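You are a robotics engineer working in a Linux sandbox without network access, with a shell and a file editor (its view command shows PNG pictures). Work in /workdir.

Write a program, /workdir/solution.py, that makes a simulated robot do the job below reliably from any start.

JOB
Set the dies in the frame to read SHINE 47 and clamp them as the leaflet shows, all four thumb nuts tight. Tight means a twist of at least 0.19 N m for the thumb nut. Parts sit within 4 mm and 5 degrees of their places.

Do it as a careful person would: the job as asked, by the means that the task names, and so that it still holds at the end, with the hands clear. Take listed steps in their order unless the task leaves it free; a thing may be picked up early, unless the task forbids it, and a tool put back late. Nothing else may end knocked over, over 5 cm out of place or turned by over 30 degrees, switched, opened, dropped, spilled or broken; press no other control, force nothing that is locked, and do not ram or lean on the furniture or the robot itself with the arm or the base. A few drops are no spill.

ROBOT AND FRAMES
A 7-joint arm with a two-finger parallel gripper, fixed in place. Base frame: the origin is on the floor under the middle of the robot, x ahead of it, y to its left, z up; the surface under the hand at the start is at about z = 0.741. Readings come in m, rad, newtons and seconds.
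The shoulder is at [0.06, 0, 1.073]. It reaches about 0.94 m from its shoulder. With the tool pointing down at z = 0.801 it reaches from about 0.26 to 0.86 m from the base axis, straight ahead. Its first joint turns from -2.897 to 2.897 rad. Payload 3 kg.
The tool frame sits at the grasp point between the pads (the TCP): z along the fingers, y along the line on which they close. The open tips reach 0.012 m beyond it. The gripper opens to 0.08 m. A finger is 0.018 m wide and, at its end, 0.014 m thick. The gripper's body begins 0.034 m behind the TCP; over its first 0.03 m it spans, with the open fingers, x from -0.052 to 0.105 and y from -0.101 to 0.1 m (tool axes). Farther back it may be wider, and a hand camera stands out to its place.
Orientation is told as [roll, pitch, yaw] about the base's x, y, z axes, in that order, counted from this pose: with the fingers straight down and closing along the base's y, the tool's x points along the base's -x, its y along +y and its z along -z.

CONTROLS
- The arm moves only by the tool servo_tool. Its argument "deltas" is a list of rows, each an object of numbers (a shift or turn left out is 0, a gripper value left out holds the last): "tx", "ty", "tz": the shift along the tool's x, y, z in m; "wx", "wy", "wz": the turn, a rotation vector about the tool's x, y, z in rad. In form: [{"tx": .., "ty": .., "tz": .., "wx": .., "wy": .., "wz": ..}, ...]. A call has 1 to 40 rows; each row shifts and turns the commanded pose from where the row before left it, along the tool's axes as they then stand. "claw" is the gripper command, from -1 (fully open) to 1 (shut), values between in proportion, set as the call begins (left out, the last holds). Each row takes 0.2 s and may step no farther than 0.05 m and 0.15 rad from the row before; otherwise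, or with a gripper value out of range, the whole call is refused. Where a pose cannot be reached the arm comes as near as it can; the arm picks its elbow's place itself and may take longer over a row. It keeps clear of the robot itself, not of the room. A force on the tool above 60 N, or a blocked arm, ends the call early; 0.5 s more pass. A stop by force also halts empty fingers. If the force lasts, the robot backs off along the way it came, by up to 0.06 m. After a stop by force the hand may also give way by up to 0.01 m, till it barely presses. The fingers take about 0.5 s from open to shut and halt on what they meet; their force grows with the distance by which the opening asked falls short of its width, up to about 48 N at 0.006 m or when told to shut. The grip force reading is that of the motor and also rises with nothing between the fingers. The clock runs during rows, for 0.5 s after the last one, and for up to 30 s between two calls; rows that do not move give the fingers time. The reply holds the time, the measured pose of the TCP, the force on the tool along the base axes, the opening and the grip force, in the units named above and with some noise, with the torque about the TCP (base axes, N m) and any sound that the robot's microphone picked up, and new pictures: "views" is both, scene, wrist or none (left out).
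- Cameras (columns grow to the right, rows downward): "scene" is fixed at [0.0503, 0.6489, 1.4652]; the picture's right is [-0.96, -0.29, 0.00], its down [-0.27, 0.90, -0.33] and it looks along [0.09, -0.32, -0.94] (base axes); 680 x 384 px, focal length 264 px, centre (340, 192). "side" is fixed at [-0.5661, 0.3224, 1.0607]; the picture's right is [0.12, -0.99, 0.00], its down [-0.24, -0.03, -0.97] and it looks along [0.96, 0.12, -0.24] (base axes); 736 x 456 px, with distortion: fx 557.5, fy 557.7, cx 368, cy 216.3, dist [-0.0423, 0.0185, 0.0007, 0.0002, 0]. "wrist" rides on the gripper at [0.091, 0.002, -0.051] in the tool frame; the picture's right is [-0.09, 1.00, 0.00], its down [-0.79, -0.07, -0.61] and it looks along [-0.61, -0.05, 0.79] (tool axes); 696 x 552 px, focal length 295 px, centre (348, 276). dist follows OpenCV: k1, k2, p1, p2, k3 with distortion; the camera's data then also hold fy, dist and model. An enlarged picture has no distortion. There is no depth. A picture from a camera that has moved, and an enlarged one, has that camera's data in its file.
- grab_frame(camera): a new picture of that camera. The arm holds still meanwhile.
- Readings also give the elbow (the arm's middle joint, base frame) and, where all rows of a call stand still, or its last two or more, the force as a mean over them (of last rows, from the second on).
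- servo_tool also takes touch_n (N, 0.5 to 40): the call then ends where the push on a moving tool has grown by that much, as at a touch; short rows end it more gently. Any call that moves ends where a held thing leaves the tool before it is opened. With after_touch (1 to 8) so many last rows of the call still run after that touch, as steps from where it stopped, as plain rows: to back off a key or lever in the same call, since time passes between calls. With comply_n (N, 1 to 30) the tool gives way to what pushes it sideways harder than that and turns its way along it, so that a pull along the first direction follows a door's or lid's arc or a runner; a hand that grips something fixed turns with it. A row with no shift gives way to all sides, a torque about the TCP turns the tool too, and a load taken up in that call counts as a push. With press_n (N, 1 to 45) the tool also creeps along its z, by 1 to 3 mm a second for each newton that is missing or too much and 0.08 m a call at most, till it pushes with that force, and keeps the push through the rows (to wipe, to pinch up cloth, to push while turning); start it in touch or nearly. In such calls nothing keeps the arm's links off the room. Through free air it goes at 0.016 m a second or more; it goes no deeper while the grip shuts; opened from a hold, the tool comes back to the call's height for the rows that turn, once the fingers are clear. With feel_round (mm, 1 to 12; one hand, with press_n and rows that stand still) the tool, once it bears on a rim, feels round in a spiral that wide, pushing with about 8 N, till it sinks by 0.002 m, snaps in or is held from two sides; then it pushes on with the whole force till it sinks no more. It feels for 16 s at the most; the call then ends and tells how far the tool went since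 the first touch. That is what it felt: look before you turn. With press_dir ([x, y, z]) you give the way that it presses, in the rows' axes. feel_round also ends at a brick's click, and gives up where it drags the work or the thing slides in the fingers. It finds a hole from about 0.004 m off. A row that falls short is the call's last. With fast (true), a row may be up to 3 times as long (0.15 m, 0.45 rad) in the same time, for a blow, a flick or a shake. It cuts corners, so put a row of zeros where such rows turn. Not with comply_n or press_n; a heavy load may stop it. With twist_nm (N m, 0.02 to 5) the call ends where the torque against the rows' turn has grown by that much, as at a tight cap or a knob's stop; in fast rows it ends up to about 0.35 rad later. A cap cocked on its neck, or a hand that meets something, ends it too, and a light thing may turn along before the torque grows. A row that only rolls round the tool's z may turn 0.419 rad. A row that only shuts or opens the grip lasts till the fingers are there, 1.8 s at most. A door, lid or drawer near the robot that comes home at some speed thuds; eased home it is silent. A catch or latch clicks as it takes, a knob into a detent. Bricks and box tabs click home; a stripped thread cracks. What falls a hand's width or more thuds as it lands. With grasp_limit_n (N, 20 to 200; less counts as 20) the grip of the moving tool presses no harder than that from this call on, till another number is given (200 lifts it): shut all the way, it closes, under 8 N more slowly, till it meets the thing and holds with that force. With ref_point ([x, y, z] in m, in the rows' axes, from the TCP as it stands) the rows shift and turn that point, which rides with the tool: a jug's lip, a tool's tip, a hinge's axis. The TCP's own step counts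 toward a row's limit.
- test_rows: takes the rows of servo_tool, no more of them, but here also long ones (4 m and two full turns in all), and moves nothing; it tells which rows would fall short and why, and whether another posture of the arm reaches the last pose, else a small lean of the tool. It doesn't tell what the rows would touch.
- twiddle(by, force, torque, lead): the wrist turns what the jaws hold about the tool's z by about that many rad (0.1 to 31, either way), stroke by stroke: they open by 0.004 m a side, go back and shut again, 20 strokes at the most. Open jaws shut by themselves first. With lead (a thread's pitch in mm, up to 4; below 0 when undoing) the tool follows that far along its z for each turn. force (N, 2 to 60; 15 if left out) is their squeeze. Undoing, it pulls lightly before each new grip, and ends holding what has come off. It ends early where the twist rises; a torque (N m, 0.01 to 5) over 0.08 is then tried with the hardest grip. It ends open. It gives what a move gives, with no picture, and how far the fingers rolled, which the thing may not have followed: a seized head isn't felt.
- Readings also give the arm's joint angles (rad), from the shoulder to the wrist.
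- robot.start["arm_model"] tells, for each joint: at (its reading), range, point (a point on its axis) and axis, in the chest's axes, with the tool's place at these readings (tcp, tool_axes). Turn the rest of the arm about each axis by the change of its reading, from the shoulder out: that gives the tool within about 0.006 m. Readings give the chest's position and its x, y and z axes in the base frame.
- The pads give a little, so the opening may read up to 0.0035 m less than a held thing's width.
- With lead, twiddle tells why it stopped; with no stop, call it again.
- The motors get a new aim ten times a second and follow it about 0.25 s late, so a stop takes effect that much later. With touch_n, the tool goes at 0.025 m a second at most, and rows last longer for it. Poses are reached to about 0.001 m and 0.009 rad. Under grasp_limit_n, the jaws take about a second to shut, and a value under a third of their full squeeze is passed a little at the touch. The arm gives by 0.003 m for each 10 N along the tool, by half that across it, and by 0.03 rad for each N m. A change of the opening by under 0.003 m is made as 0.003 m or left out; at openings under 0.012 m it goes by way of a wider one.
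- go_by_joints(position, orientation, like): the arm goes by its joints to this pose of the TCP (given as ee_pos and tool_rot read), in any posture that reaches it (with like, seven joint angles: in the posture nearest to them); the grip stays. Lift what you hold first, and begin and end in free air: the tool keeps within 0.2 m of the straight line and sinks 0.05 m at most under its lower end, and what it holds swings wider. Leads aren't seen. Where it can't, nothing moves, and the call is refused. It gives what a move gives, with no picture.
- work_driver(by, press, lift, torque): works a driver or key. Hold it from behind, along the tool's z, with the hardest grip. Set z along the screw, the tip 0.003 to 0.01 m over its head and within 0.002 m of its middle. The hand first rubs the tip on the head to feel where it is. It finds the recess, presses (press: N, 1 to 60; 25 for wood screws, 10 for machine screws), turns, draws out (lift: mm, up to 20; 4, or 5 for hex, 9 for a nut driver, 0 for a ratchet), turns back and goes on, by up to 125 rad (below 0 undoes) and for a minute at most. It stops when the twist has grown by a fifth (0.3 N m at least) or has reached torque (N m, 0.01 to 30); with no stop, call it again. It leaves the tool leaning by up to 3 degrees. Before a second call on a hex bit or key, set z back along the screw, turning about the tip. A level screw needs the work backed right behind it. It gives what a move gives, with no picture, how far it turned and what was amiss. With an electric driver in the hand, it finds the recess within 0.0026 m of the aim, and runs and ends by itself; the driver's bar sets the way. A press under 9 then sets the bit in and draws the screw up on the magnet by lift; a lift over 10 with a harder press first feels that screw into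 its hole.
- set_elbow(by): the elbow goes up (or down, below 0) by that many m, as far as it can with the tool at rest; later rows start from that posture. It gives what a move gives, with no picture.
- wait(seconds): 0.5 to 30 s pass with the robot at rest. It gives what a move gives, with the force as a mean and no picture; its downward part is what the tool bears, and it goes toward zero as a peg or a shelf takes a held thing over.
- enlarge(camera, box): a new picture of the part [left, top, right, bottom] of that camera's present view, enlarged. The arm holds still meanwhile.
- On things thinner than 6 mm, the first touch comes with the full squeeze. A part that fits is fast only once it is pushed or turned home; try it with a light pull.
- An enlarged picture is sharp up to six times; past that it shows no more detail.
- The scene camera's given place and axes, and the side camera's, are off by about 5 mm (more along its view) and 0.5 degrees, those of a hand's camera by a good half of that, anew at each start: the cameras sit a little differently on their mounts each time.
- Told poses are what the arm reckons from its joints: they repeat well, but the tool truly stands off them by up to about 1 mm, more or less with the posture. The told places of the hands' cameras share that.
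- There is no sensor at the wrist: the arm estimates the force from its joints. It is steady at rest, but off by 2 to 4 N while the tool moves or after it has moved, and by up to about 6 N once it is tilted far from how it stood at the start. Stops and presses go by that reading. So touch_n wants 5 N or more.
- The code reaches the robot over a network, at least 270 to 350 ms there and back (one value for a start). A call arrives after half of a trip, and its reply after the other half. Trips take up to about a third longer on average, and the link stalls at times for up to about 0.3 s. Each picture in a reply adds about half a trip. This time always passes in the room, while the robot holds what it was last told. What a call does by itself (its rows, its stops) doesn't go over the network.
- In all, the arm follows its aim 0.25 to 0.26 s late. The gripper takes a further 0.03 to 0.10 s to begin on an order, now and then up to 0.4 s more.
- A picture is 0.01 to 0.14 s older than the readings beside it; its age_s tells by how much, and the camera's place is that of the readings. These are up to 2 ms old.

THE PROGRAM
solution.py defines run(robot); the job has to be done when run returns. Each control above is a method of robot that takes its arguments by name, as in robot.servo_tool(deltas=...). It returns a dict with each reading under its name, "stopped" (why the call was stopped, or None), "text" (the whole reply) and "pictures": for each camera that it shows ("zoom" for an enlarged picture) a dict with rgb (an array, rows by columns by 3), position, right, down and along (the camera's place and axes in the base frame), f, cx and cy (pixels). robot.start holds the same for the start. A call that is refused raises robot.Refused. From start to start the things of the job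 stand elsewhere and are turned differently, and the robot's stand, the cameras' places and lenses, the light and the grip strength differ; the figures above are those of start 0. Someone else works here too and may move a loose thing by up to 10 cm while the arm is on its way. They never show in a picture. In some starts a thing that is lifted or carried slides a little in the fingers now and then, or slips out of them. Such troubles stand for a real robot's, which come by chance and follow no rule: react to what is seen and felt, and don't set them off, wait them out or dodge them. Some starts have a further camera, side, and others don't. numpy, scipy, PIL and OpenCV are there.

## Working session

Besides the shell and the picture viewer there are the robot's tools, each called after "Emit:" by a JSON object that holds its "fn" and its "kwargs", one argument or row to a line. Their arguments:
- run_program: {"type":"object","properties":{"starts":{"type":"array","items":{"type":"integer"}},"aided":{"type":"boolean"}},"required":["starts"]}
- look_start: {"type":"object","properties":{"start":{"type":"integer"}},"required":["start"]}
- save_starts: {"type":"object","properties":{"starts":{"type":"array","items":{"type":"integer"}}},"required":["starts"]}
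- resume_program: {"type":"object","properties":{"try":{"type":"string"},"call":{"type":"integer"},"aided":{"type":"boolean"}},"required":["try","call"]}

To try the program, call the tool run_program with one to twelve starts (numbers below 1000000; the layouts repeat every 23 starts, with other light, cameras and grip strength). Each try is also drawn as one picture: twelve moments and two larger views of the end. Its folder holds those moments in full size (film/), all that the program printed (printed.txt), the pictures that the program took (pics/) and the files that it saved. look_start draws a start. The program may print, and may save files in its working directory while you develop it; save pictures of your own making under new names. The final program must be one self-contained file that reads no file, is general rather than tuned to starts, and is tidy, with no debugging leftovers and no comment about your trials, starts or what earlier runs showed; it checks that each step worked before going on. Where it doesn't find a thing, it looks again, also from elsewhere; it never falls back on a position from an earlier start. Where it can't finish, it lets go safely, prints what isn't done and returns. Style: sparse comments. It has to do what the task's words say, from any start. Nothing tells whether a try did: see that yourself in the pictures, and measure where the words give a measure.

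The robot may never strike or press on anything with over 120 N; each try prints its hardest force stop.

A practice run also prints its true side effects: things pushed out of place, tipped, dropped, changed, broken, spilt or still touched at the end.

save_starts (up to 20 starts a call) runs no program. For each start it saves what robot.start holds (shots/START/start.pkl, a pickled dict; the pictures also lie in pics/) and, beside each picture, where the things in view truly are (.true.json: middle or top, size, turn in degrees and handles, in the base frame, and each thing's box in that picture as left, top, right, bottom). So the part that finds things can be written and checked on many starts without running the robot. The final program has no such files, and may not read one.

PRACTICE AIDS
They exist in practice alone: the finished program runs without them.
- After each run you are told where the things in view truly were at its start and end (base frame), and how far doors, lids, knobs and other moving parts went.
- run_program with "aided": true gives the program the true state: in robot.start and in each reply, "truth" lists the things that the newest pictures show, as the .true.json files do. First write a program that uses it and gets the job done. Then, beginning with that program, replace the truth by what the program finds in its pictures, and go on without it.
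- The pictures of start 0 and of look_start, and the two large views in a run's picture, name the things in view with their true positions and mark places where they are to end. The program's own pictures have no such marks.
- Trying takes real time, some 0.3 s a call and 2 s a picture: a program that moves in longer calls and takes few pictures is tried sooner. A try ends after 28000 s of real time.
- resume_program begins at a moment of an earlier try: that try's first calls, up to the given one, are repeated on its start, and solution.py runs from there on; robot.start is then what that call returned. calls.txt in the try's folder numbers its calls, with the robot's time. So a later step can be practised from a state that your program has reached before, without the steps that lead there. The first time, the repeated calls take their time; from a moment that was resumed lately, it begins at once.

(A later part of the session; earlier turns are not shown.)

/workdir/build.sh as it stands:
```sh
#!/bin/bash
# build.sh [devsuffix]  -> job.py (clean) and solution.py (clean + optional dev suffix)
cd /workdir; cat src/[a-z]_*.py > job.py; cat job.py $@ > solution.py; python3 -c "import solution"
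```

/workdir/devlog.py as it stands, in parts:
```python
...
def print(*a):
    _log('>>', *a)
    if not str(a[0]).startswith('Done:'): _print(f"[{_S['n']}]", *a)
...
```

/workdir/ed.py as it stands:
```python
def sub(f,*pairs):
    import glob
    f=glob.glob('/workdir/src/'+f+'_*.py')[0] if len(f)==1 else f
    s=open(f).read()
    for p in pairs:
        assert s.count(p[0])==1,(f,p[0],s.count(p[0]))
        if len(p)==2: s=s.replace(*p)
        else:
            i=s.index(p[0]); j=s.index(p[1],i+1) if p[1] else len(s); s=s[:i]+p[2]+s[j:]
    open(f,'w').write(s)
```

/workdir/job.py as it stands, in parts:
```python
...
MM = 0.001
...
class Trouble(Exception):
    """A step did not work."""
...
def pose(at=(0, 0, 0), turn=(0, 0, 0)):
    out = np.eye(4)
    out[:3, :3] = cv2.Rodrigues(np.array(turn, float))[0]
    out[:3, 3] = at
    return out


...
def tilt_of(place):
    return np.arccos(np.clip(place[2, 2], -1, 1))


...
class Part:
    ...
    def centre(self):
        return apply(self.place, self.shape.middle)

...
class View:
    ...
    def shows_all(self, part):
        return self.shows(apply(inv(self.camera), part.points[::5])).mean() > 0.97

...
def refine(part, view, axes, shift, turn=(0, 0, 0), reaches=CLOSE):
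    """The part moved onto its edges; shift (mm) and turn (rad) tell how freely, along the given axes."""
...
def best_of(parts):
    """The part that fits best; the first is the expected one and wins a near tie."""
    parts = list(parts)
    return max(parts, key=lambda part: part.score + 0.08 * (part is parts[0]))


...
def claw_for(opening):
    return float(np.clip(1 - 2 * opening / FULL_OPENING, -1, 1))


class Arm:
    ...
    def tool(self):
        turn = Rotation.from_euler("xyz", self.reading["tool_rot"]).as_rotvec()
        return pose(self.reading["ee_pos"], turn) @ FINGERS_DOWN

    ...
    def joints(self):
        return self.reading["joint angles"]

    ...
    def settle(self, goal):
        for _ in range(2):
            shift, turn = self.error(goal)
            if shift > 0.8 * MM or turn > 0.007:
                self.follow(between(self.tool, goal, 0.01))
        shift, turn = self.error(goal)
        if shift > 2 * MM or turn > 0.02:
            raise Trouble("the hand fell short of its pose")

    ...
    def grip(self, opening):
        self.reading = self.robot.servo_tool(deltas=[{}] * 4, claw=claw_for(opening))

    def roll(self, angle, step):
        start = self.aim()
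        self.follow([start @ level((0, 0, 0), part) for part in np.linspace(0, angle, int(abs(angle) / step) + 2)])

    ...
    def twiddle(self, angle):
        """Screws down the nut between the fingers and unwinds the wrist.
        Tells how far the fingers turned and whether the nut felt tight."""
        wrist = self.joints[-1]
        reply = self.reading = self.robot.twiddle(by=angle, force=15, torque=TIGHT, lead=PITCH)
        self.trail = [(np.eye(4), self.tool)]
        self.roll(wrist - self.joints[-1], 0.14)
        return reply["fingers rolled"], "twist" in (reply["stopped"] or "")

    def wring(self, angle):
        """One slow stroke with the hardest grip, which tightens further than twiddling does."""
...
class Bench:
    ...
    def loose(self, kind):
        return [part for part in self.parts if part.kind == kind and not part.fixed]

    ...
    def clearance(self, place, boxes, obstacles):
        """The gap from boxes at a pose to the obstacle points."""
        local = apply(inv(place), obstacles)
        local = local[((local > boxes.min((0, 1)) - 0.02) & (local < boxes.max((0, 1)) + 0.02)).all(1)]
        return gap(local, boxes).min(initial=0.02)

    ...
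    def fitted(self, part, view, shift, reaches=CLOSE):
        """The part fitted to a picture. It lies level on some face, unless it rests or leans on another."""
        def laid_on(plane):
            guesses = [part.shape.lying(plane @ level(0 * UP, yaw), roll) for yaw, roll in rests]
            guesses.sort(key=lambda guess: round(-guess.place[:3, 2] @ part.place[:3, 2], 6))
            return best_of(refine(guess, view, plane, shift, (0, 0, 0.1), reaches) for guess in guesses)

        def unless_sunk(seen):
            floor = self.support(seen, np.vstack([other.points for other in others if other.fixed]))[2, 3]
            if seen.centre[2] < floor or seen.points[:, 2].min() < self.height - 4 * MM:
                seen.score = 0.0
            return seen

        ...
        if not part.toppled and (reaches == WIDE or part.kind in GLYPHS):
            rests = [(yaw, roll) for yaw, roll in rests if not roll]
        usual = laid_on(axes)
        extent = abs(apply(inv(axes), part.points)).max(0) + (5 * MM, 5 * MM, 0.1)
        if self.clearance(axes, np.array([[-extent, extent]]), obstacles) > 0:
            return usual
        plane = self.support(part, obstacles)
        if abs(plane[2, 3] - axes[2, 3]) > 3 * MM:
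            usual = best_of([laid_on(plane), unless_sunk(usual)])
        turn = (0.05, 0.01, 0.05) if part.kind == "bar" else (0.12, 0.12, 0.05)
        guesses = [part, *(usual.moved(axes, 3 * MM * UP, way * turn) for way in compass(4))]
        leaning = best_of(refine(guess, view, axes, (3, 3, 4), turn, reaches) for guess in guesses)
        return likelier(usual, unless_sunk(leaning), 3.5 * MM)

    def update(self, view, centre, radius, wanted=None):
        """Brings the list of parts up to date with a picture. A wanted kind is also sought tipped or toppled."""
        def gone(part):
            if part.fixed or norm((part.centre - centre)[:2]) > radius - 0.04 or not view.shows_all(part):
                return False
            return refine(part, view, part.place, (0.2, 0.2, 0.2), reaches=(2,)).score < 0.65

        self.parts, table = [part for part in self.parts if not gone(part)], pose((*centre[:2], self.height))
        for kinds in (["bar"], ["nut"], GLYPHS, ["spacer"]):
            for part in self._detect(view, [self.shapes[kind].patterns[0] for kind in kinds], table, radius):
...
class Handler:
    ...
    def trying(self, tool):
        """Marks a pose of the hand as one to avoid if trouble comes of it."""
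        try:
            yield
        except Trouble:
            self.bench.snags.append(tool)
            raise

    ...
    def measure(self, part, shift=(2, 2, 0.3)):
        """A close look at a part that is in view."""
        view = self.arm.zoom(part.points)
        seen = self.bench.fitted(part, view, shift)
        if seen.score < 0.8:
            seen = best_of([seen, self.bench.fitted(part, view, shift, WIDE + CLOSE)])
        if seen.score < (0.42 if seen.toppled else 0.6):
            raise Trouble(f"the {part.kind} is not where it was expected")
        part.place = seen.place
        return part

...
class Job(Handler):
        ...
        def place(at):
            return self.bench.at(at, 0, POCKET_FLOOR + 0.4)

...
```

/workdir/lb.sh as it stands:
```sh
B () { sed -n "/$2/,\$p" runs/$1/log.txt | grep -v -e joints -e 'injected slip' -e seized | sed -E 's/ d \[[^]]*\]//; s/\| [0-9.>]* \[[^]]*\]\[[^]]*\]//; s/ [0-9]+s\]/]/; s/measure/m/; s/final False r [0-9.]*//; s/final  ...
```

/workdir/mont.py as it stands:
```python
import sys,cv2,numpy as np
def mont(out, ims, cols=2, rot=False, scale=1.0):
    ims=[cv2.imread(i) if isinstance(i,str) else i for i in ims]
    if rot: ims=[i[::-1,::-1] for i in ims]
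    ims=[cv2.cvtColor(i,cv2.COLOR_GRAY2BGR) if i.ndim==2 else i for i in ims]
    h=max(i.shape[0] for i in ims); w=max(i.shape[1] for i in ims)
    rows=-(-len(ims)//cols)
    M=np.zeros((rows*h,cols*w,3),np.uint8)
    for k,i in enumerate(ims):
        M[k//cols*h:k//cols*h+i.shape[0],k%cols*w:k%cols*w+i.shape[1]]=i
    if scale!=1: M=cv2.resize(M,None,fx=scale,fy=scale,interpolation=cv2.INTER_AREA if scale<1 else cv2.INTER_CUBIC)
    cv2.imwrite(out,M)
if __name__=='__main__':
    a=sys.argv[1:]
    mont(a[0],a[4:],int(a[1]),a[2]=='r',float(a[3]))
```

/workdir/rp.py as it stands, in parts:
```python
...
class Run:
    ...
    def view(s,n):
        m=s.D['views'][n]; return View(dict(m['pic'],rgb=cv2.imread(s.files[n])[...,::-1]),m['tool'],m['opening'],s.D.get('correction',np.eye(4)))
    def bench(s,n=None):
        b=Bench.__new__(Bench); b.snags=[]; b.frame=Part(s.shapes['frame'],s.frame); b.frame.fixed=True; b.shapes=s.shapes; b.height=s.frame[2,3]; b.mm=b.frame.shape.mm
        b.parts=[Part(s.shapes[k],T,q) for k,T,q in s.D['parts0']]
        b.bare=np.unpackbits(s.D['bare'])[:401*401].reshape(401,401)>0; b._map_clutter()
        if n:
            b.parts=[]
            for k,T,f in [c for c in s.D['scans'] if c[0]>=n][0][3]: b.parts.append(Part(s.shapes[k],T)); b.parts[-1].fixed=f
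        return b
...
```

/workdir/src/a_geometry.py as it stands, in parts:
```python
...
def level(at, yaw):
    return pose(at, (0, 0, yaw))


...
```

View /workdir/v/a.png

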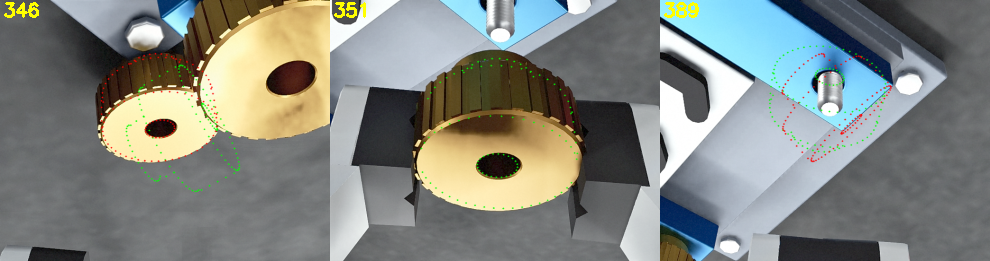

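```bash
cd /workdir && cat > e.py <<'EOF'
from ed import sub
sub('d', ("""            usual = best_of([laid_on(plane), unless_sunk(usual)])
""", """            rivals = [laid_on(plane), unless_sunk(usual)]
            free = axes[2, 3] == self.height and self.clearance(usual.place, usual.shape.boxes, obstacles) > -2.5 * MM
            usual = best_of(rivals[::-1] if free else rivals)
"""),
("""        def gone(part):
            if part.fixed or norm((part.centre - centre)[:2]) > radius - 0.04 or not view.shows_all(part):
                return False
            return refine(part, view, part.place, (0.2, 0.2, 0.2), reaches=(2,)).score < 0.65

        self.parts, table = [part for part in self.parts if not gone(part)], pose((*centre[:2], self.height))
""", """        for part in list(self.parts):
            if not part.fixed and norm((part.centre - centre)[:2]) < radius - 0.04 and view.shows_all(part):
                score = refine(part, view, part.place, (0.2, 0.2, 0.2), reaches=(2,)).score
                if score < 0.65:
                    self.parts.remove(part)
                elif part.kind == wanted:
                    part.score = min(part.score, score)
        table = pose((*centre[:2], self.height))
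"""))
sub('g', ("""        if seen.score < (0.42 if seen.toppled else 0.6):
""", """        part.score = min(part.score, seen.score)
        if seen.score < (0.42 if seen.toppled else 0.6):
"""))
sub('c', ("""        self.reading = self.robot.servo_tool(deltas=[{}] * 4, claw=claw_for(opening))
""", """        for _ in range(2):
            self.reading = self.robot.servo_tool(deltas=[{}] * 4, claw=claw_for(opening))
            if not self.reading["stopped"]:
                break
            self.trail = [(np.eye(4), self.tool)]
"""),
("""        self.roll(wrist - self.joints[-1], 0.14)
""", """        self.roll(wrist - self.joints[-1], 0.14)
        if self.opening < 0.012:
            raise Trouble("there is no nut on the stud")
"""))
EOF
python3 e.py; ./build.sh devlog.py; awk 'length>120{print FILENAME": "FNR}' job.py
cat > t26.py <<'EOF'
from rp import *
import sys
rows=[]
for d in sorted(glob.glob('runs/04[58]_*')):
    r=Run(d[5:]); 
    for t,k,n,a,b,q in r.fits:
        if t=='hold' and k=='nut':
            v=r.view(n); p=Part(r.shapes[k],a)
            u=refine(p,v,v.tool,(0,.3,2)); f=refine(p,v,v.tool,(4,.3,4))
            rows.append((d[5:],n,(f.centre-p.centre)@v.tool[:3,:3]*1e3,u.score,f.score))
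D=np.array([x[2] for x in rows]); print(len(D),np.median(D,0),D.std(0),np.percentile(D[:,0],[2,10,90,98]))
for x in sorted(rows,key=lambda x:-abs(x[2][0]))[:7]: print(x[0],x[1],x[2],round(x[3],2),round(x[4],2))
EOF
timeout 500 python3 t26.py; . ./lb.sh; B 048_start99 '^.14[0-2] ' 7 120; B 048_start107 '^.12[0-2] ' 7 120
```

```text
92 [-2.2 -0.   1.1] [0.8 0.2 0.6] [-4.  -3.1 -1.3 -0.3]
048_start100 320 [-4.7 -0.2  3. ] 0.92 0.93
045_start55 277 [-4.  0.  2.] 0.99 0.85
048_start100 329 [-4.  -0.1  2.3] 0.94 0.93
045_start63 245 [-3.6 -0.2  1.8] 0.91 0.9
048_start100 324 [-3.5 -0.1  1.8] 0.86 0.95
045_start59 331 [-3.3 -0.1  1.8] 0.94 0.95
048_start98 268 [-3.3  0.1  2. ] 0.97 0.9
[140] m E [22.2 0.5 8.4] yaw 0.0 tilt 0.0 q 0.89 
[140] >> Done: setting E
[143] m 4 [-191.7 143.2 0.1] yaw -152.1 tilt 0.0 q 0.85
[143] grasp 4 cost 0.3 F [ 0. 0. 22.9] yaw -0.0 tilt 0.0
[145] m 4 [-191.6 143.6 0.1] yaw -151.9 tilt 0.0 q 0.85
[147] servo_tool {'touch_n': 8} -> stopped in row 6: the force on the tool changed by as much a [0.1382, 0.6092, 0.7637]
[147] ease False [ 0.1 -0.8 -6.8] [0.0, 1.6, -0.5]

[122] m N [154.7 128. -0.1] yaw 139.0 tilt 0.0 q 0.96
[122] grasp N cost 10.1 F [-1.6 0. 23.2] yaw -0.0 tilt 7.4
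[124] m N [154.6 127.8 -0. ] yaw 139.0 tilt 0.0 q 0.85
[127] >> N: the grip missed the N; trying again
[131] scan + N[207.4 137.9 -0.4]t0q0.93 - N[154.6 127.8 -0. ]t0q0.92
[134] m N [207.2 137.8 -0.2] yaw 140.7 tilt 0.0 q 0.99
[134] grasp N cost 0.1 F [ 0. 0. 22.2] yaw -0.0 tilt 0.0
```

```bash
cd /workdir && sed -i 's/u.score,f.score))/u.score,f.score,(u.centre-p.centre)@v.tool[:3,2]*1e3))/; s/key=lambda x:-abs(x\[2\]\[0\]))\[:7\]/key=lambda x:-x[2][0])[:6]/; s/round(x\[4\],2))/round(x[4],2),round(x[5],1))/' t26.py; timeout 500 python3 t26.py; sed -n '/^.31[0-3] /,/twiddle/p' runs/048_start100/log.txt | cut -c1-150 | sed 's/-> stopped.*much a//' | tr -s ' ' | head -16; grep -A2 '^.147 .*>>' runs/048_start99/log.txt | cut -c1-110 | tail -2
```

```text
92 [-2.2 -0.   1.1] [0.8 0.2 0.6] [-4.  -3.1 -1.3 -0.3]
048_start98 351 [ 0.4  0.1 -0.4] 0.92 0.95 -0.1
048_start100 378 [-0.1 -0.2 -0. ] 1.0 0.97 -0.1
045_start66 428 [-0.4 -0.1  1. ] 1.0 1.0 0.7
045_start66 340 [-0.5  0.2  1.1] 0.98 0.97 0.7
048_start100 354 [-0.6 -0.  -0.1] 1.0 1.0 -0.5
048_start106 327 [-0.7 -0.   0.6] 0.96 0.93 0.3
[311 580s] measure nut [127.3 69.9 -0.1] yaw 39.3 tilt 0.0 d [ 0.9 0.8 -0.1] q 0.92 | 0.92>0.86 [ 0.7 1.4 -1.6][ 0.8 -0. 0.1]
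[314 587s] seized nut w 23.1/24.1
[316 591s] hold nut moved 0.3 | 0.97>0.91 [ 0.1 -0.1 -0. ][-1. 0.6 -0. ]
[318 594s] ease False [-1.5 -0.3 -2.3] [-1.8, -1.0, 3.1]
[320 596s] hold nut moved 0.3 | 0.92>0.92 [ 0.1 -0. -0.1][-0.9 0.5 0. ]
[322 600s] ease False [-1.5 -0.3 -2.3] [-1.8, 3.2, 2.2]
[324 601s] hold nut moved 0.0 | 0.86>0.86 [ 0. -0. -0.][-0.3 0.2 -0. ]
[327 606s] ease False [ 0.3 -0.2 -3.2] [0.2, -1.6, 4.6]
[329 608s] hold nut moved 0.0 | 0.94>0.92 [-0. 0. -0.1][-0.5 0.3 0. ]
[332 613s] ease True [-0.8 -0.6 -0.3] [0.2, 2.9, 0.0]
[335 666s] twiddle {'by': 14, 'force': 15, 'torque': 0.2, 'lead': 1.2} -> [0.144, 0.6816, 0.7948] [0.6, -0.2, -0.4] w 0.0367 13.998 
[150 281s]  scan + 4[-233.3 175.7  -0.4]t0q0.96 - 4[-191.6 143.6  0.1]t0q0.97
[153 284s]  measure 4 [-233.   175.4    0. ] yaw -151.0 tilt 0.0 d [-0.1  0.4  0.4] q 0.86
```

```bash
cd /workdir && cat > e.py <<'EOF'
from ed import sub
sub('g', ("""        with self.trying(tool := part.place @ grasp.skew @ grasp.hold):
""", """        # A nut that misses its stud may roll away, so it goes there only from the table, where its height is sure.
        if part.kind == "nut" and (tilt_of(part.place) > 0.02 or abs(part.place[2, 3] - self.bench.height) > MM):
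            grasp = grasp._replace(final=False)
        with self.trying(tool := part.place @ grasp.skew @ grasp.hold):
"""))
EOF
python3 e.py; ./build.sh devlog.py; awk 'length>120{print FILENAME": "FNR}' job.py; sed -n 21,26p rp.py | cut -c1-250
cat > t27.py <<'EOF'
from rp import *
for name,n in (('048_start98',344),('045_start66',327),('045_start66',399),('045_start56',238)):
    r=Run(name); b=r.bench(n); t,k,m,a,_,q=[f for f in r.fits if f[2]==n][0]
    p=Part(r.shapes[k],a); b.parts=[o for o in b.parts if not(o.kind==k and norm(o.centre-p.centre)<.012)]+[p]
    s=b.fitted(p,r.view(n),(2,2,.3)); print(name,n,(inv(r.frame)@s.place)[:3,3]*1e3,round(np.degrees(tilt_of(s.place))),round(s.score,2))
r=Run('048_start111'); b=r.bench(89); n,c,rad,ps=[s for s in r.D['scans'] if s[0]==89][0]
b.parts=[Part(r.shapes[k],T) for k,T,f in ps]
b.update(r.view(89),c,rad,'H'); print([((inv(r.frame)@p.place)[:3,3]*1e3,p.score) for p in b.loose('H')])
EOF
timeout 300 python3 t27.py
```

```text
        b.parts=[Part(s.shapes[k],T,q) for k,T,q in s.D['parts0']]
        b.bare=np.unpackbits(s.D['bare'])[:401*401].reshape(401,401)>0; b._map_clutter()
        if n:
            b.parts=[]
            for k,T,f in [c for c in s.D['scans'] if c[0]>=n][0][3]: b.parts.append(Part(s.shapes[k],T)); b.parts[-1].fixed=f
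        return b
048_start98 344 [189.9  66.9  -0. ] 0 1.0
045_start66 327 [-46.8  70.   -0. ] 0 1.0
045_start66 399 [251.2 106.1   4.5] 39 0.99
045_start56 238 [   4.5 -168.5   -0. ] 0 1.0
[(array([-235.7,   77. ,   -0.6]), np.float64(0.8937428181915614))]
```

```bash
cd /workdir && cp -r src src_bak_049
```

```text
(no output)
```

Emit:
{"fn": "run_program", "kwargs": {
  "starts": [116,118,121,124,125,128,131,132,134,135,137,157]
}}

```text
start 116: the program ran to its end; ended at 1411 s after 395 calls; force stops 0; side effects: none; picture: runs/049_start116/film.png
truly, at the start (base frame, m): letter s die middle [0.659, 0.596, 0.754], turned 62.0 degrees; letter h die middle [0.223, 0.516, 0.754], turned 162.0 degrees; letter i die middle [0.09, 0.706, 0.754], turned -79.0 degrees; letter n die middle [0.681, 0.488, 0.754], turned -8.0 degrees; letter e die middle [0.764, 0.53, 0.754], turned 98.0 degrees; die spacer middle [0.13, 0.451, 0.754], turned 36.0 degrees; figure four die middle [0.508, 0.347, 0.754], turned 98.0 degrees; figure seven die middle [0.107, 0.626, 0.754], turned -62.0 degrees; clamp bar middle [0.225, 0.338, 0.748], turned -170.0 degrees; clamp bar middle [0.454, 0.438, 0.748], turned -1.0 degrees; thumb nut middle [0.321, 0.613, 0.752], turned -67.0 degrees; thumb nut middle [0.183, 0.44, 0.752], turned 72.0 degrees; thumb nut middle [0.367, 0.589, 0.752], turned 164.0 degrees; thumb nut middle [0.515, 0.65, 0.752], turned -154.0 degrees
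truly, at the end (base frame, m): letter s die middle [0.312, 0.516, 0.761], turned -179.0 degrees; letter h die middle [0.343, 0.516, 0.761], turned -179.0 degrees; letter i die middle [0.375, 0.517, 0.761], turned 1.0 degrees; letter n die middle [0.407, 0.516, 0.761], turned 1.0 degrees; letter e die middle [0.439, 0.517, 0.761], turned 1.0 degrees; die spacer middle [0.466, 0.517, 0.761], turned 1.0 degrees; figure four die middle [0.492, 0.517, 0.761], turned 1.0 degrees; figure seven die middle [0.524, 0.518, 0.761], turned 1.0 degrees; clamp bar middle [0.418, 0.557, 0.763], turned -179.0 degrees; clamp bar middle [0.418, 0.477, 0.763], turned 1.0 degrees; thumb nut middle [0.553, 0.558, 0.776], turned -9.0 degrees; thumb nut middle [0.554, 0.478, 0.776], turned 105.0 degrees; thumb nut middle [0.283, 0.475, 0.776], turned -132.0 degrees; thumb nut middle [0.282, 0.556, 0.776], turned -86.0 degrees; leaflet middle [0.419, 0.849, 0.881], turned -3.0 degrees; figure one die middle [0.755, 0.412, 0.754], turned 23.0 degrees

start 118: the program ran to its end; ended at 1947 s after 514 calls; force stops 0; side effects: none; picture: runs/049_start118/film.png
truly, at the start (base frame, m): letter s die middle [0.126, 0.528, 0.753], turned 160.0 degrees; letter h die middle [0.402, 0.611, 0.753], turned -39.0 degrees; letter i die middle [0.236, 0.586, 0.753], turned 134.0 degrees; letter n die middle [0.336, 0.749, 0.753], turned 97.0 degrees; letter e die middle [0.537, 0.182, 0.753], turned 130.0 degrees; die spacer middle [0.516, 0.04, 0.753], turned 122.0 degrees; figure four die middle [0.755, 0.183, 0.753], turned -73.0 degrees; figure seven die middle [0.642, 0.173, 0.753], turned -34.0 degrees; clamp bar middle [0.392, 0.179, 0.747], turned 117.0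 degrees; clamp bar middle [0.319, 0.399, 0.747], turned -61.0 degrees; thumb nut middle [0.426, 0.523, 0.751], turned -34.0 degrees; thumb nut middle [0.632, 0.356, 0.751], turned -77.0 degrees; thumb nut middle [0.498, 0.52, 0.751], turned 15.0 degrees; thumb nut middle [0.469, 0.482, 0.751], turned -35.0 degrees; letter f die middle [0.124, 0.683, 0.753], turned -49.0 degrees
truly, at the end (base frame, m): letter s die middle [0.376, 0.478, 0.761], turned 128.0 degrees; letter h die middle [0.396, 0.452, 0.761], turned -52.0 degrees; letter i die middle [0.417, 0.425, 0.761], turned 128.0 degrees; letter n die middle [0.437, 0.399, 0.761], turned 128.0 degrees; letter e die middle [0.458, 0.373, 0.761], turned -52.0 degrees; die spacer middle [0.475, 0.35, 0.761], turned 128.0 degrees; figure four die middle [0.493, 0.329, 0.761], turned -52.0 degrees; figure seven die middle [0.513, 0.302, 0.761], turned -52.0 degrees; clamp bar middle [0.411, 0.364, 0.763], turned 128.0 degrees; clamp bar middle [0.477, 0.416, 0.763], turned -52.0 degrees; thumb nut middle [0.323, 0.476, 0.776], turned -5.0 degrees; thumb nut middle [0.565, 0.304, 0.776], turned -88.0 degrees; thumb nut middle [0.39, 0.528, 0.776], turned 37.0 degrees; thumb nut middle [0.499, 0.252, 0.776], turned -11.0 degrees; leaflet middle [0.697, 0.614, 0.883], turned -51.0 degrees
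[116] E: the E slipped out; trying again
[135] E: the fingers met something on their way down; trying again
[144] E: the grip missed the E; trying again
[196] E: the E is not to be found; trying again
[224] E: no way to grip or free the E; trying again
[265] 4: the 4 slipped out; trying again

start 121: the program ran to its end; ended at 1577 s after 431 calls; force stops 0; side effects: none; picture: runs/049_start121/film.png
truly, at the start (base frame, m): letter s die middle [0.23, 0.578, 0.751], turned 37.0 degrees; letter h die middle [0.593, 0.316, 0.751], turned -145.0 degrees; letter i die middle [0.586, 0.426, 0.751], turned 89.0 degrees; letter n die middle [0.1, 0.599, 0.751], turned -74.0 degrees; letter e die middle [0.755, 0.492, 0.751], turned 39.0 degrees; die spacer middle [0.061, 0.4, 0.751], turned 11.0 degrees; figure four die middle [-0.008, 0.386, 0.751], turned -5.0 degrees; figure seven die middle [0.581, 0.59, 0.751], turned 2.0 degrees; clamp bar middle [0.298, 0.269, 0.746], turned -9.0 degrees; clamp bar middle [0.344, 0.364, 0.746], turned -9.0 degrees; thumb nut middle [-0.006, 0.5, 0.749], turned -78.0 degrees; thumb nut middle [0.516, 0.511, 0.75], turned 11.0 degrees; thumb nut middle [0.307, 0.56, 0.749], turned -33.0 degrees; thumb nut middle [0.422, 0.547, 0.749], turned -18.0 degrees; letter f die middle [-0.095, 0.438, 0.751], turned -4.0 degrees; aerosol can middle [-0.156, 0.802, 0.838], turned 55.0 degrees
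truly, at the end (base frame, m): letter s die middle [0.203, 0.469, 0.76], turned 175.0 degrees; letter h die middle [0.238, 0.466, 0.76], turned -5.0 degrees; letter i die middle [0.274, 0.464, 0.76], turned 175.0 degrees; letter n die middle [0.309, 0.461, 0.76], turned -5.0 degrees; letter e die middle [0.345, 0.458, 0.76], turned -5.0 degrees; die spacer middle [0.374, 0.456, 0.76], turned -5.0 degrees; figure four die middle [0.405, 0.454, 0.76], turned -5.0 degrees; figure seven die middle [0.44, 0.45, 0.76], turned -5.0 degrees; clamp bar middle [0.318, 0.415, 0.763], turned -4.0 degrees; clamp bar middle [0.325, 0.505, 0.763], turned -5.0 degrees; thumb nut middle [0.47, 0.403, 0.777], turned 117.0 degrees; thumb nut middle [0.166, 0.427, 0.777], turned -63.0 degrees; thumb nut middle [0.173, 0.517, 0.777], turned -132.0 degrees; thumb nut middle [0.477, 0.493, 0.777], turned -152.0 degrees; leaflet middle [0.32, 0.776, 0.876], turned 2.0 degrees

start 124: the program ran to its end; ended at 1550 s after 419 calls; force stops 0; side effects: none; picture: runs/049_start124/film.png
truly, at the start (base frame, m): letter s die middle [0.456, 0.766, 0.745], turned -62.0 degrees; letter h die middle [0.573, 0.098, 0.745], turned 53.0 degrees; letter i die middle [0.635, 0.205, 0.745], turned -50.0 degrees; letter n die middle [0.793, 0.296, 0.745], turned 48.0 degrees; letter e die middle [0.492, 0.568, 0.745], turned 30.0 degrees; die spacer middle [0.513, 0.204, 0.745], turned -138.0 degrees; figure four die middle [0.627, 0.497, 0.745], turned -24.0 degrees; figure seven die middle [0.315, 0.577, 0.745], turned 147.0 degrees; clamp bar middle [0.353, 0.372, 0.739], turned -41.0 degrees; clamp bar middle [0.458, 0.359, 0.739], turned -44.0 degrees; thumb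 nut middle [0.662, 0.459, 0.743], turned 175.0 degrees; thumb nut middle [0.507, 0.64, 0.743], turned 146.0 degrees; thumb nut middle [0.694, 0.373, 0.743], turned 130.0 degrees; thumb nut middle [0.657, 0.309, 0.743], turned -48.0 degrees; figure one die middle [0.685, 0.122, 0.745], turned -82.0 degrees
truly, at the end (base frame, m): letter s die middle [0.43, 0.503, 0.753], turned -47.0 degrees; letter h die middle [0.453, 0.478, 0.753], turned 133.0 degrees; letter i die middle [0.475, 0.453, 0.753], turned -47.0 degrees; letter n die middle [0.498, 0.428, 0.753], turned 133.0 degrees; letter e die middle [0.521, 0.404, 0.753], turned -48.0 degrees; die spacer middle [0.541, 0.383, 0.753], turned -48.0 degrees; figure four die middle [0.559, 0.363, 0.753], turned -47.0 degrees; figure seven die middle [0.582, 0.338, 0.753], turned -47.0 degrees; clamp bar middle [0.538, 0.449, 0.755], turned -47.0 degrees; clamp bar middle [0.474, 0.391, 0.755], turned -47.0 degrees; thumb nut middle [0.44, 0.554, 0.769], turned -140.0 degrees; thumb nut middle [0.572, 0.286, 0.769], turned -146.0 degrees; thumb nut middle [0.634, 0.344, 0.769], turned 167.0 degrees; thumb nut middle [0.378, 0.497, 0.769], turned -34.0 degrees; leaflet middle [0.735, 0.641, 0.859], turned -41.0 degrees; figure one die middle [0.685, 0.122, 0.745], turned -82.0 degrees

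start 125: the program ran to its end; ended at 1323 s after 399 calls; force stops 0; side effects: none; picture: runs/049_start125/film.png
truly, at the start (base frame, m): letter s die middle [0.57, 0.344, 0.747], turned -81.0 degrees; letter h die middle [-0.036, 0.553, 0.747], turned 5.0 degrees; letter i die middle [0.658, 0.63, 0.747], turned -17.0 degrees; letter n die middle [0.55, 0.668, 0.747], turned -40.0 degrees; letter e die middle [0.145, 0.578, 0.747], turned 108.0 degrees; die spacer middle [0.087, 0.381, 0.747], turned 16.0 degrees; figure four die middle [0.595, 0.429, 0.747], turned -14.0 degrees; figure seven die middle [0.014, 0.337, 0.747], turned -37.0 degrees; clamp bar middle [0.312, 0.326, 0.741], turned 8.0 degrees; clamp bar middle [0.315, 0.384, 0.741], turned 11.0 degrees; thumb nut middle [0.306, 0.651, 0.745], turned -71.0 degrees; thumb nut middle [0.056, 0.463, 0.745], turned 54.0 degrees; thumb nut middle [0.502, 0.517, 0.745], turned 111.0 degrees; thumb nut middle [0.517, 0.416, 0.745], turned 146.0 degrees
truly, at the end (base frame, m): letter s die middle [0.176, 0.488, 0.756], turned 3.0 degrees; letter h die middle [0.213, 0.49, 0.756], turned 3.0 degrees; letter i die middle [0.249, 0.492, 0.756], turned 3.0 degrees; letter n die middle [0.286, 0.494, 0.756], turned 3.0 degrees; letter e die middle [0.322, 0.496, 0.756], turned 3.0 degrees; die spacer middle [0.352, 0.498, 0.756], turned 3.0 degrees; figure four die middle [0.383, 0.5, 0.756], turned 3.0 degrees; figure seven die middle [0.419, 0.501, 0.756], turned 3.0 degrees; clamp bar middle [0.3, 0.448, 0.759], turned 3.0 degrees; clamp bar middle [0.296, 0.541, 0.759], turned 3.0 degrees; thumb nut middle [0.145, 0.44, 0.773], turned 178.0 degrees; thumb nut middle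 [0.451, 0.549, 0.773], turned -149.0 degrees; thumb nut middle [0.456, 0.457, 0.773], turned -167.0 degrees; thumb nut middle [0.14, 0.532, 0.773], turned 8.0 degrees; leaflet middle [0.269, 0.804, 0.862], turned -1.0 degrees; letter f die middle [-0.047, 0.405, 0.747], turned -12.0 degrees
[53] S: the S is not where it was expected; trying again

start 128: the program ran to its end; ended at 1367 s after 373 calls; force stops 0; side effects: none; picture: runs/049_start128/film.png
truly, at the start (base frame, m): letter s die middle [0.583, 0.489, 0.75], turned 98.0 degrees; letter h die middle [0.153, 0.648, 0.75], turned 54.0 degrees; letter i die middle [0.693, 0.477, 0.75], turned 82.0 degrees; letter n die middle [0.564, 0.323, 0.75], turned -132.0 degrees; letter e die middle [0.445, 0.627, 0.75], turned -57.0 degrees; die spacer middle [0.049, 0.354, 0.75], turned -26.0 degrees; figure four die middle [0.091, 0.556, 0.75], turned -128.0 degrees; figure seven die middle [0.001, 0.615, 0.75], turned 169.0 degrees; clamp bar middle [0.259, 0.327, 0.744], turned 177.0 degrees; clamp bar middle [0.336, 0.397, 0.744], turned -2.0 degrees; thumb nut middle [0.376, 0.58, 0.748], turned 159.0 degrees; thumb nut middle [0.549, 0.599, 0.748], turned 178.0 degrees; thumb nut middle [0.558, 0.536, 0.748], turned 159.0 degrees; thumb nut middle [0.581, 0.395, 0.748], turned 30.0 degrees
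truly, at the end (base frame, m): letter s die middle [0.224, 0.492, 0.758], turned 177.0 degrees; letter h die middle [0.26, 0.49, 0.758], turned 177.0 degrees; letter i die middle [0.297, 0.488, 0.758], turned 177.0 degrees; letter n die middle [0.333, 0.486, 0.758], turned -3.0 degrees; letter e die middle [0.369, 0.484, 0.758], turned -3.0 degrees; die spacer middle [0.4, 0.483, 0.758], turned -3.0 degrees; figure four die middle [0.43, 0.481, 0.758], turned -3.0 degrees; figure seven die middle [0.467, 0.478, 0.758], turned -3.0 degrees; clamp bar middle [0.348, 0.532, 0.761], turned 177.0 degrees; clamp bar middle [0.343, 0.439, 0.761], turned -4.0 degrees; thumb nut middle [0.503, 0.522, 0.776], turned 172.0 degrees; thumb nut middle [0.193, 0.541, 0.776], turned -134.0 degrees; thumb nut middle [0.187, 0.449, 0.776], turned -126.0 degrees; thumb nut middle [0.498, 0.43, 0.776], turned 75.0 degrees; leaflet middle [0.396, 0.815, 0.861], turned -5.0 degrees

start 131: the program ran to its end; ended at 1860 s after 460 calls; force stops 0; side effects: none; picture: runs/049_start131/film.png
truly, at the start (base frame, m): letter s die middle [0.689, 0.273, 0.757], turned -89.0 degrees; letter h die middle [0.794, 0.399, 0.757], turned -169.0 degrees; letter i die middle [0.519, 0.259, 0.757], turned -143.0 degrees; letter n die middle [0.365, 0.698, 0.757], turned -74.0 degrees; letter e die middle [0.683, 0.407, 0.757], turned -52.0 degrees; die spacer middle [0.099, 0.585, 0.757], turned 41.0 degrees; figure four die middle [0.249, 0.666, 0.757], turned -126.0 degrees; figure seven die middle [0.152, 0.703, 0.757], turned 138.0 degrees; clamp bar middle [0.353, 0.319, 0.752], turned -32.0 degrees; clamp bar middle [0.344, 0.454, 0.752], turned -37.0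 degrees; thumb nut middle [0.543, 0.623, 0.755], turned -54.0 degrees; thumb nut middle [0.415, 0.651, 0.755], turned -134.0 degrees; thumb nut middle [0.209, 0.426, 0.755], turned -111.0 degrees; thumb nut middle [0.663, 0.471, 0.755], turned 1.0 degrees
truly, at the end (base frame, m): letter s die middle [0.323, 0.589, 0.765], turned -44.0 degrees; letter h die middle [0.345, 0.566, 0.765], turned -44.0 degrees; letter i die middle [0.369, 0.544, 0.765], turned 136.0 degrees; letter n die middle [0.392, 0.521, 0.765], turned -44.0 degrees; letter e die middle [0.415, 0.499, 0.765], turned -44.0 degrees; die spacer middle [0.434, 0.48, 0.765], turned 136.0 degrees; figure four die middle [0.454, 0.461, 0.765], turned -44.0 degrees; figure seven die middle [0.478, 0.439, 0.765], turned -44.0 degrees; clamp bar middle [0.371, 0.484, 0.767], turned -44.0 degrees; clamp bar middle [0.428, 0.543, 0.767], turned -44.0 degrees; thumb nut middle [0.272, 0.581, 0.78], turned -139.0 degrees; thumb nut middle [0.47, 0.388, 0.78], turned 111.0 degrees; thumb nut middle [0.33, 0.639, 0.78], turned 77.0 degrees; thumb nut middle [0.527, 0.447, 0.78], turned -142.0 degrees; leaflet middle [0.675, 0.681, 0.877], turned -40.0 degrees
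[97] I: the I slipped out; trying again
[149] N: the N slipped out; trying again
[260] bar: the bar slipped out; trying again

start 132: the program ran to its end; ended at 1391 s after 391 calls; force stops 0; side effects: none; picture: runs/049_start132/film.png
truly, at the start (base frame, m): letter s die middle [0.679, 0.408, 0.747], turned 144.0 degrees; letter h die middle [0.056, 0.609, 0.747], turned -31.0 degrees; letter i die middle [0.252, 0.671, 0.747], turned 42.0 degrees; letter n die middle [0.137, 0.804, 0.747], turned -117.0 degrees; letter e die middle [0.001, 0.5, 0.747], turned -10.0 degrees; die spacer middle [0.49, 0.372, 0.747], turned 36.0 degrees; figure four die middle [0.468, 0.264, 0.747], turned 123.0 degrees; figure seven die middle [0.38, 0.187, 0.747], turned 54.0 degrees; clamp bar middle [0.197, 0.356, 0.741], turned -45.0 degrees; clamp bar middle [0.262, 0.39, 0.741], turned -39.0 degrees; thumb nut middle [0.111, 0.751, 0.745], turned -101.0 degrees; thumb nut middle [0.084, 0.71, 0.745], turned -137.0 degrees; thumb nut middle [0.32, 0.549, 0.745], turned 117.0 degrees; thumb nut middle [0.392, 0.552, 0.745], turned -84.0 degrees; figure one die middle [0.541, 0.143, 0.747], turned 10.0 degrees
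truly, at the end (base frame, m): letter s die middle [0.172, 0.559, 0.756], turned -39.0 degrees; letter h die middle [0.2, 0.536, 0.756], turned -39.0 degrees; letter i die middle [0.229, 0.512, 0.756], turned 141.0 degrees; letter n die middle [0.258, 0.49, 0.756], turned -39.0 degrees; letter e die middle [0.287, 0.467, 0.756], turned -39.0 degrees; die spacer middle [0.311, 0.447, 0.756], turned 141.0 degrees; figure four die middle [0.335, 0.429, 0.756], turned -39.0 degrees; figure seven die middle [0.363, 0.405, 0.756], turned -39.0 degrees; clamp bar middle [0.296, 0.518, 0.759], turned -39.0 degrees; clamp bar middle [0.238, 0.445, 0.759], turned -39.0 degrees; thumb nut middle [0.419, 0.42, 0.773], turned -167.0 degrees; thumb nut middle [0.174, 0.616, 0.773], turned -161.0 degrees; thumb nut middle [0.361, 0.348, 0.773], turned 109.0 degrees; thumb nut middle [0.116, 0.544, 0.773], turned -34.0 degrees; leaflet middle [0.537, 0.655, 0.87], turned -38.0 degrees
[105] N: the N slipped out; trying again

start 134: the program ran to its end; ended at 1603 s after 447 calls; force stops 0; side effects: none; picture: runs/049_start134/film.png
truly, at the start (base frame, m): letter s die middle [0.618, 0.455, 0.76], turned -34.0 degrees; letter h die middle [0.301, 0.788, 0.76], turned -96.0 degrees; letter i die middle [0.599, 0.558, 0.76], turned -31.0 degrees; letter n die middle [0.201, 0.64, 0.76], turned 124.0 degrees; letter e die middle [0.712, 0.526, 0.76], turned 139.0 degrees; die spacer middle [0.136, 0.605, 0.76], turned -174.0 degrees; figure four die middle [0.203, 0.721, 0.76], turned -41.0 degrees; figure seven die middle [0.582, 0.267, 0.76], turned 152.0 degrees; clamp bar middle [0.373, 0.377, 0.755], turned 132.0 degrees; clamp bar middle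 [0.384, 0.453, 0.755], turned -40.0 degrees; thumb nut middle [0.448, 0.657, 0.758], turned -143.0 degrees; thumb nut middle [0.409, 0.764, 0.758], turned 174.0 degrees; thumb nut middle [0.698, 0.33, 0.758], turned -11.0 degrees; thumb nut middle [0.567, 0.654, 0.758], turned 96.0 degrees
truly, at the end (base frame, m): letter s die middle [0.345, 0.622, 0.769], turned -41.0 degrees; letter h die middle [0.371, 0.599, 0.769], turned -41.0 degrees; letter i die middle [0.397, 0.577, 0.769], turned -40.0 degrees; letter n die middle [0.424, 0.555, 0.769], turned 140.0 degrees; letter e die middle [0.449, 0.532, 0.769], turned -41.0 degrees; die spacer middle [0.472, 0.514, 0.769], turned 139.0 degrees; figure four die middle [0.493, 0.495, 0.769], turned -41.0 degrees; figure seven die middle [0.519, 0.472, 0.769], turned -41.0 degrees; clamp bar middle [0.404, 0.514, 0.771], turned 139.0 degrees; clamp bar middle [0.46, 0.58, 0.771], turned -41.0 degrees; thumb nut middle [0.571, 0.485, 0.785], turned -19.0 degrees; thumb nut middle [0.515, 0.419, 0.785], turned -67.0 degrees; thumb nut middle [0.349, 0.675, 0.785], turned 172.0 degrees; thumb nut middle [0.293, 0.609, 0.785], turned -111.0 degrees; leaflet middle [0.58, 0.833, 0.883], turned -44.0 degrees
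[177] 4: the 4 slipped out; trying again

start 135: the program ran to its end; ended at 1498 s after 399 calls; force stops 0; side effects: none; picture: runs/049_start135/film.png
truly, at the start (base frame, m): letter s die middle [0.642, 0.006, 0.743], turned 126.0 degrees; letter h die middle [0.635, 0.279, 0.743], turned 19.0 degrees; letter i die middle [0.237, 0.399, 0.743], turned -49.0 degrees; letter n die middle [0.416, 0.594, 0.743], turned -66.0 degrees; letter e die middle [0.855, 0.15, 0.743], turned 111.0 degrees; die spacer middle [0.742, 0.126, 0.743], turned 127.0 degrees; figure four die middle [0.331, 0.26, 0.743], turned -41.0 degrees; figure seven die middle [0.357, 0.65, 0.743], turned 110.0 degrees; clamp bar middle [0.48, 0.048, 0.738], turned 122.0 degrees; clamp bar middle [0.434, 0.256, 0.738], turned -45.0 degrees; thumb nut middle [0.461, 0.534, 0.741], turned 28.0 degrees; thumb nut middle [0.355, 0.464, 0.741], turned -76.0 degrees; thumb nut middle [0.653, 0.391, 0.741], turned -22.0 degrees; thumb nut middle [0.538, 0.369, 0.741], turned 162.0 degrees; letter f die middle [0.204, 0.551, 0.743], turned 9.0 degrees
truly, at the end (base frame, m): letter s die middle [0.44, 0.378, 0.752], turned 130.0 degrees; letter h die middle [0.462, 0.351, 0.752], turned 130.0 degrees; letter i die middle [0.484, 0.324, 0.752], turned -50.0 degrees; letter n die middle [0.506, 0.297, 0.752], turned -50.0 degrees; letter e die middle [0.528, 0.27, 0.752], turned -50.0 degrees; die spacer middle [0.547, 0.247, 0.752], turned 130.0 degrees; figure four die middle [0.565, 0.226, 0.752], turned -50.0 degrees; figure seven die middle [0.588, 0.199, 0.752], turned -50.0 degrees; clamp bar middle [0.547, 0.316, 0.754], turned 129.0 degrees; clamp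 bar middle [0.479, 0.26, 0.754], turned -50.0 degrees; thumb nut middle [0.453, 0.43, 0.768], turned 17.0 degrees; thumb nut middle [0.642, 0.202, 0.768], turned -117.0 degrees; thumb nut middle [0.385, 0.374, 0.768], turned 23.0 degrees; thumb nut middle [0.574, 0.146, 0.768], turned -167.0 degrees; leaflet middle [0.803, 0.463, 0.872], turned -47.0 degrees; figure one die middle [0.739, -0.019, 0.743], turned -17.0 degrees

start 137: the program ran to its end; ended at 1578 s after 423 calls; force stops 0; side effects: none; picture: runs/049_start137/film.png
truly, at the start (base frame, m): letter s die middle [0.5, 0.228, 0.76], turned -11.0 degrees; letter h die middle [0.576, 0.228, 0.76], turned -26.0 degrees; letter i die middle [0.247, 0.608, 0.76], turned -44.0 degrees; letter n die middle [0.821, 0.277, 0.76], turned -166.0 degrees; letter e die middle [0.325, 0.841, 0.76], turned 167.0 degrees; die spacer middle [0.675, 0.365, 0.76], turned -5.0 degrees; figure four die middle [0.379, 0.737, 0.76], turned 147.0 degrees; figure seven die middle [0.212, 0.784, 0.76], turned 21.0 degrees; clamp bar middle [0.347, 0.403, 0.754], turned -57.0 degrees; clamp bar middle [0.206, 0.474, 0.754], turned 129.0 degrees; thumb nut middle [0.651, 0.507, 0.758], turned 3.0 degrees; thumb nut middle [0.578, 0.546, 0.758], turned 36.0 degrees; thumb nut middle [0.693, 0.442, 0.758], turned 154.0 degrees; thumb nut middle [0.373, 0.449, 0.758], turned 83.0 degrees; figure one die middle [0.635, 0.144, 0.76], turned -27.0 degrees
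truly, at the end (base frame, m): letter s die middle [0.374, 0.601, 0.768], turned 132.0 degrees; letter h die middle [0.398, 0.575, 0.768], turned -48.0 degrees; letter i die middle [0.422, 0.549, 0.768], turned -48.0 degrees; letter n die middle [0.445, 0.523, 0.768], turned -48.0 degrees; letter e die middle [0.469, 0.497, 0.768], turned -48.0 degrees; die spacer middle [0.489, 0.476, 0.768], turned 133.0 degrees; figure four die middle [0.509, 0.454, 0.768], turned -48.0 degrees; figure seven die middle [0.532, 0.428, 0.768], turned -48.0 degrees; clamp bar middle [0.486, 0.544, 0.771], turned -48.0 degrees; clamp bar middle [0.42, 0.485, 0.771], turned 132.0 degrees; thumb nut middle [0.32, 0.595, 0.785], turned 56.0 degrees; thumb nut middle [0.521, 0.374, 0.785], turned 56.0 degrees; thumb nut middle [0.385, 0.655, 0.785], turned -155.0 degrees; thumb nut middle [0.587, 0.434, 0.785], turned 75.0 degrees; leaflet middle [0.705, 0.716, 0.883], turned -51.0 degrees; letter f die middle [0.14, 0.681, 0.76], turned -4.0 degrees
[102] N: the grip missed the N; trying again

start 157: the program ran to its end; ended at 1607 s after 439 calls; force stops 0; side effects: none; picture: runs/049_start157/film.png
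truly, at the start (base frame, m): letter s die middle [0.618, 0.455, 0.76], turned -34.0 degrees; letter h die middle [0.301, 0.788, 0.76], turned -96.0 degrees; letter i die middle [0.599, 0.558, 0.76], turned -31.0 degrees; letter n die middle [0.201, 0.64, 0.76], turned 124.0 degrees; letter e die middle [0.712, 0.526, 0.76], turned 139.0 degrees; die spacer middle [0.136, 0.605, 0.76], turned -174.0 degrees; figure four die middle [0.203, 0.721, 0.76], turned -41.0 degrees; figure seven die middle [0.582, 0.267, 0.76], turned 152.0 degrees; clamp bar middle [0.373, 0.377, 0.755], turned 132.0 degrees; clamp bar middle [0.384, 0.453, 0.755], turned -40.0 degrees; thumb nut middle [0.448, 0.657, 0.758], turned -143.0 degrees; thumb nut middle [0.409, 0.764, 0.758], turned 174.0 degrees; thumb nut middle [0.698, 0.33, 0.758], turned -11.0 degrees; thumb nut middle [0.567, 0.654, 0.758], turned 96.0 degrees; letter f die middle [0.053, 0.735, 0.76], turned -5.0 degrees
truly, at the end (base frame, m): letter s die middle [0.345, 0.621, 0.769], turned -41.0 degrees; letter h die middle [0.371, 0.599, 0.769], turned -41.0 degrees; letter i die middle [0.397, 0.577, 0.769], turned -41.0 degrees; letter n die middle [0.423, 0.555, 0.769], turned 139.0 degrees; letter e die middle [0.45, 0.532, 0.769], turned -41.0 degrees; die spacer middle [0.471, 0.513, 0.769], turned 140.0 degrees; figure four die middle [0.493, 0.495, 0.769], turned -41.0 degrees; figure seven die middle [0.519, 0.473, 0.769], turned -41.0 degrees; clamp bar middle [0.404, 0.514, 0.771], turned 139.0 degrees; clamp bar middle [0.46, 0.58, 0.771], turned -41.0 degrees; thumb nut middle [0.571, 0.485, 0.785], turned -16.0 degrees; thumb nut middle [0.515, 0.419, 0.785], turned -87.0 degrees; thumb nut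 middle [0.349, 0.675, 0.785], turned -176.0 degrees; thumb nut middle [0.293, 0.609, 0.785], turned -80.0 degrees; leaflet middle [0.58, 0.833, 0.883], turned -44.0 degrees
[64] H: the H is not where it was expected; trying again
[158] E: the E slipped out; trying again
```

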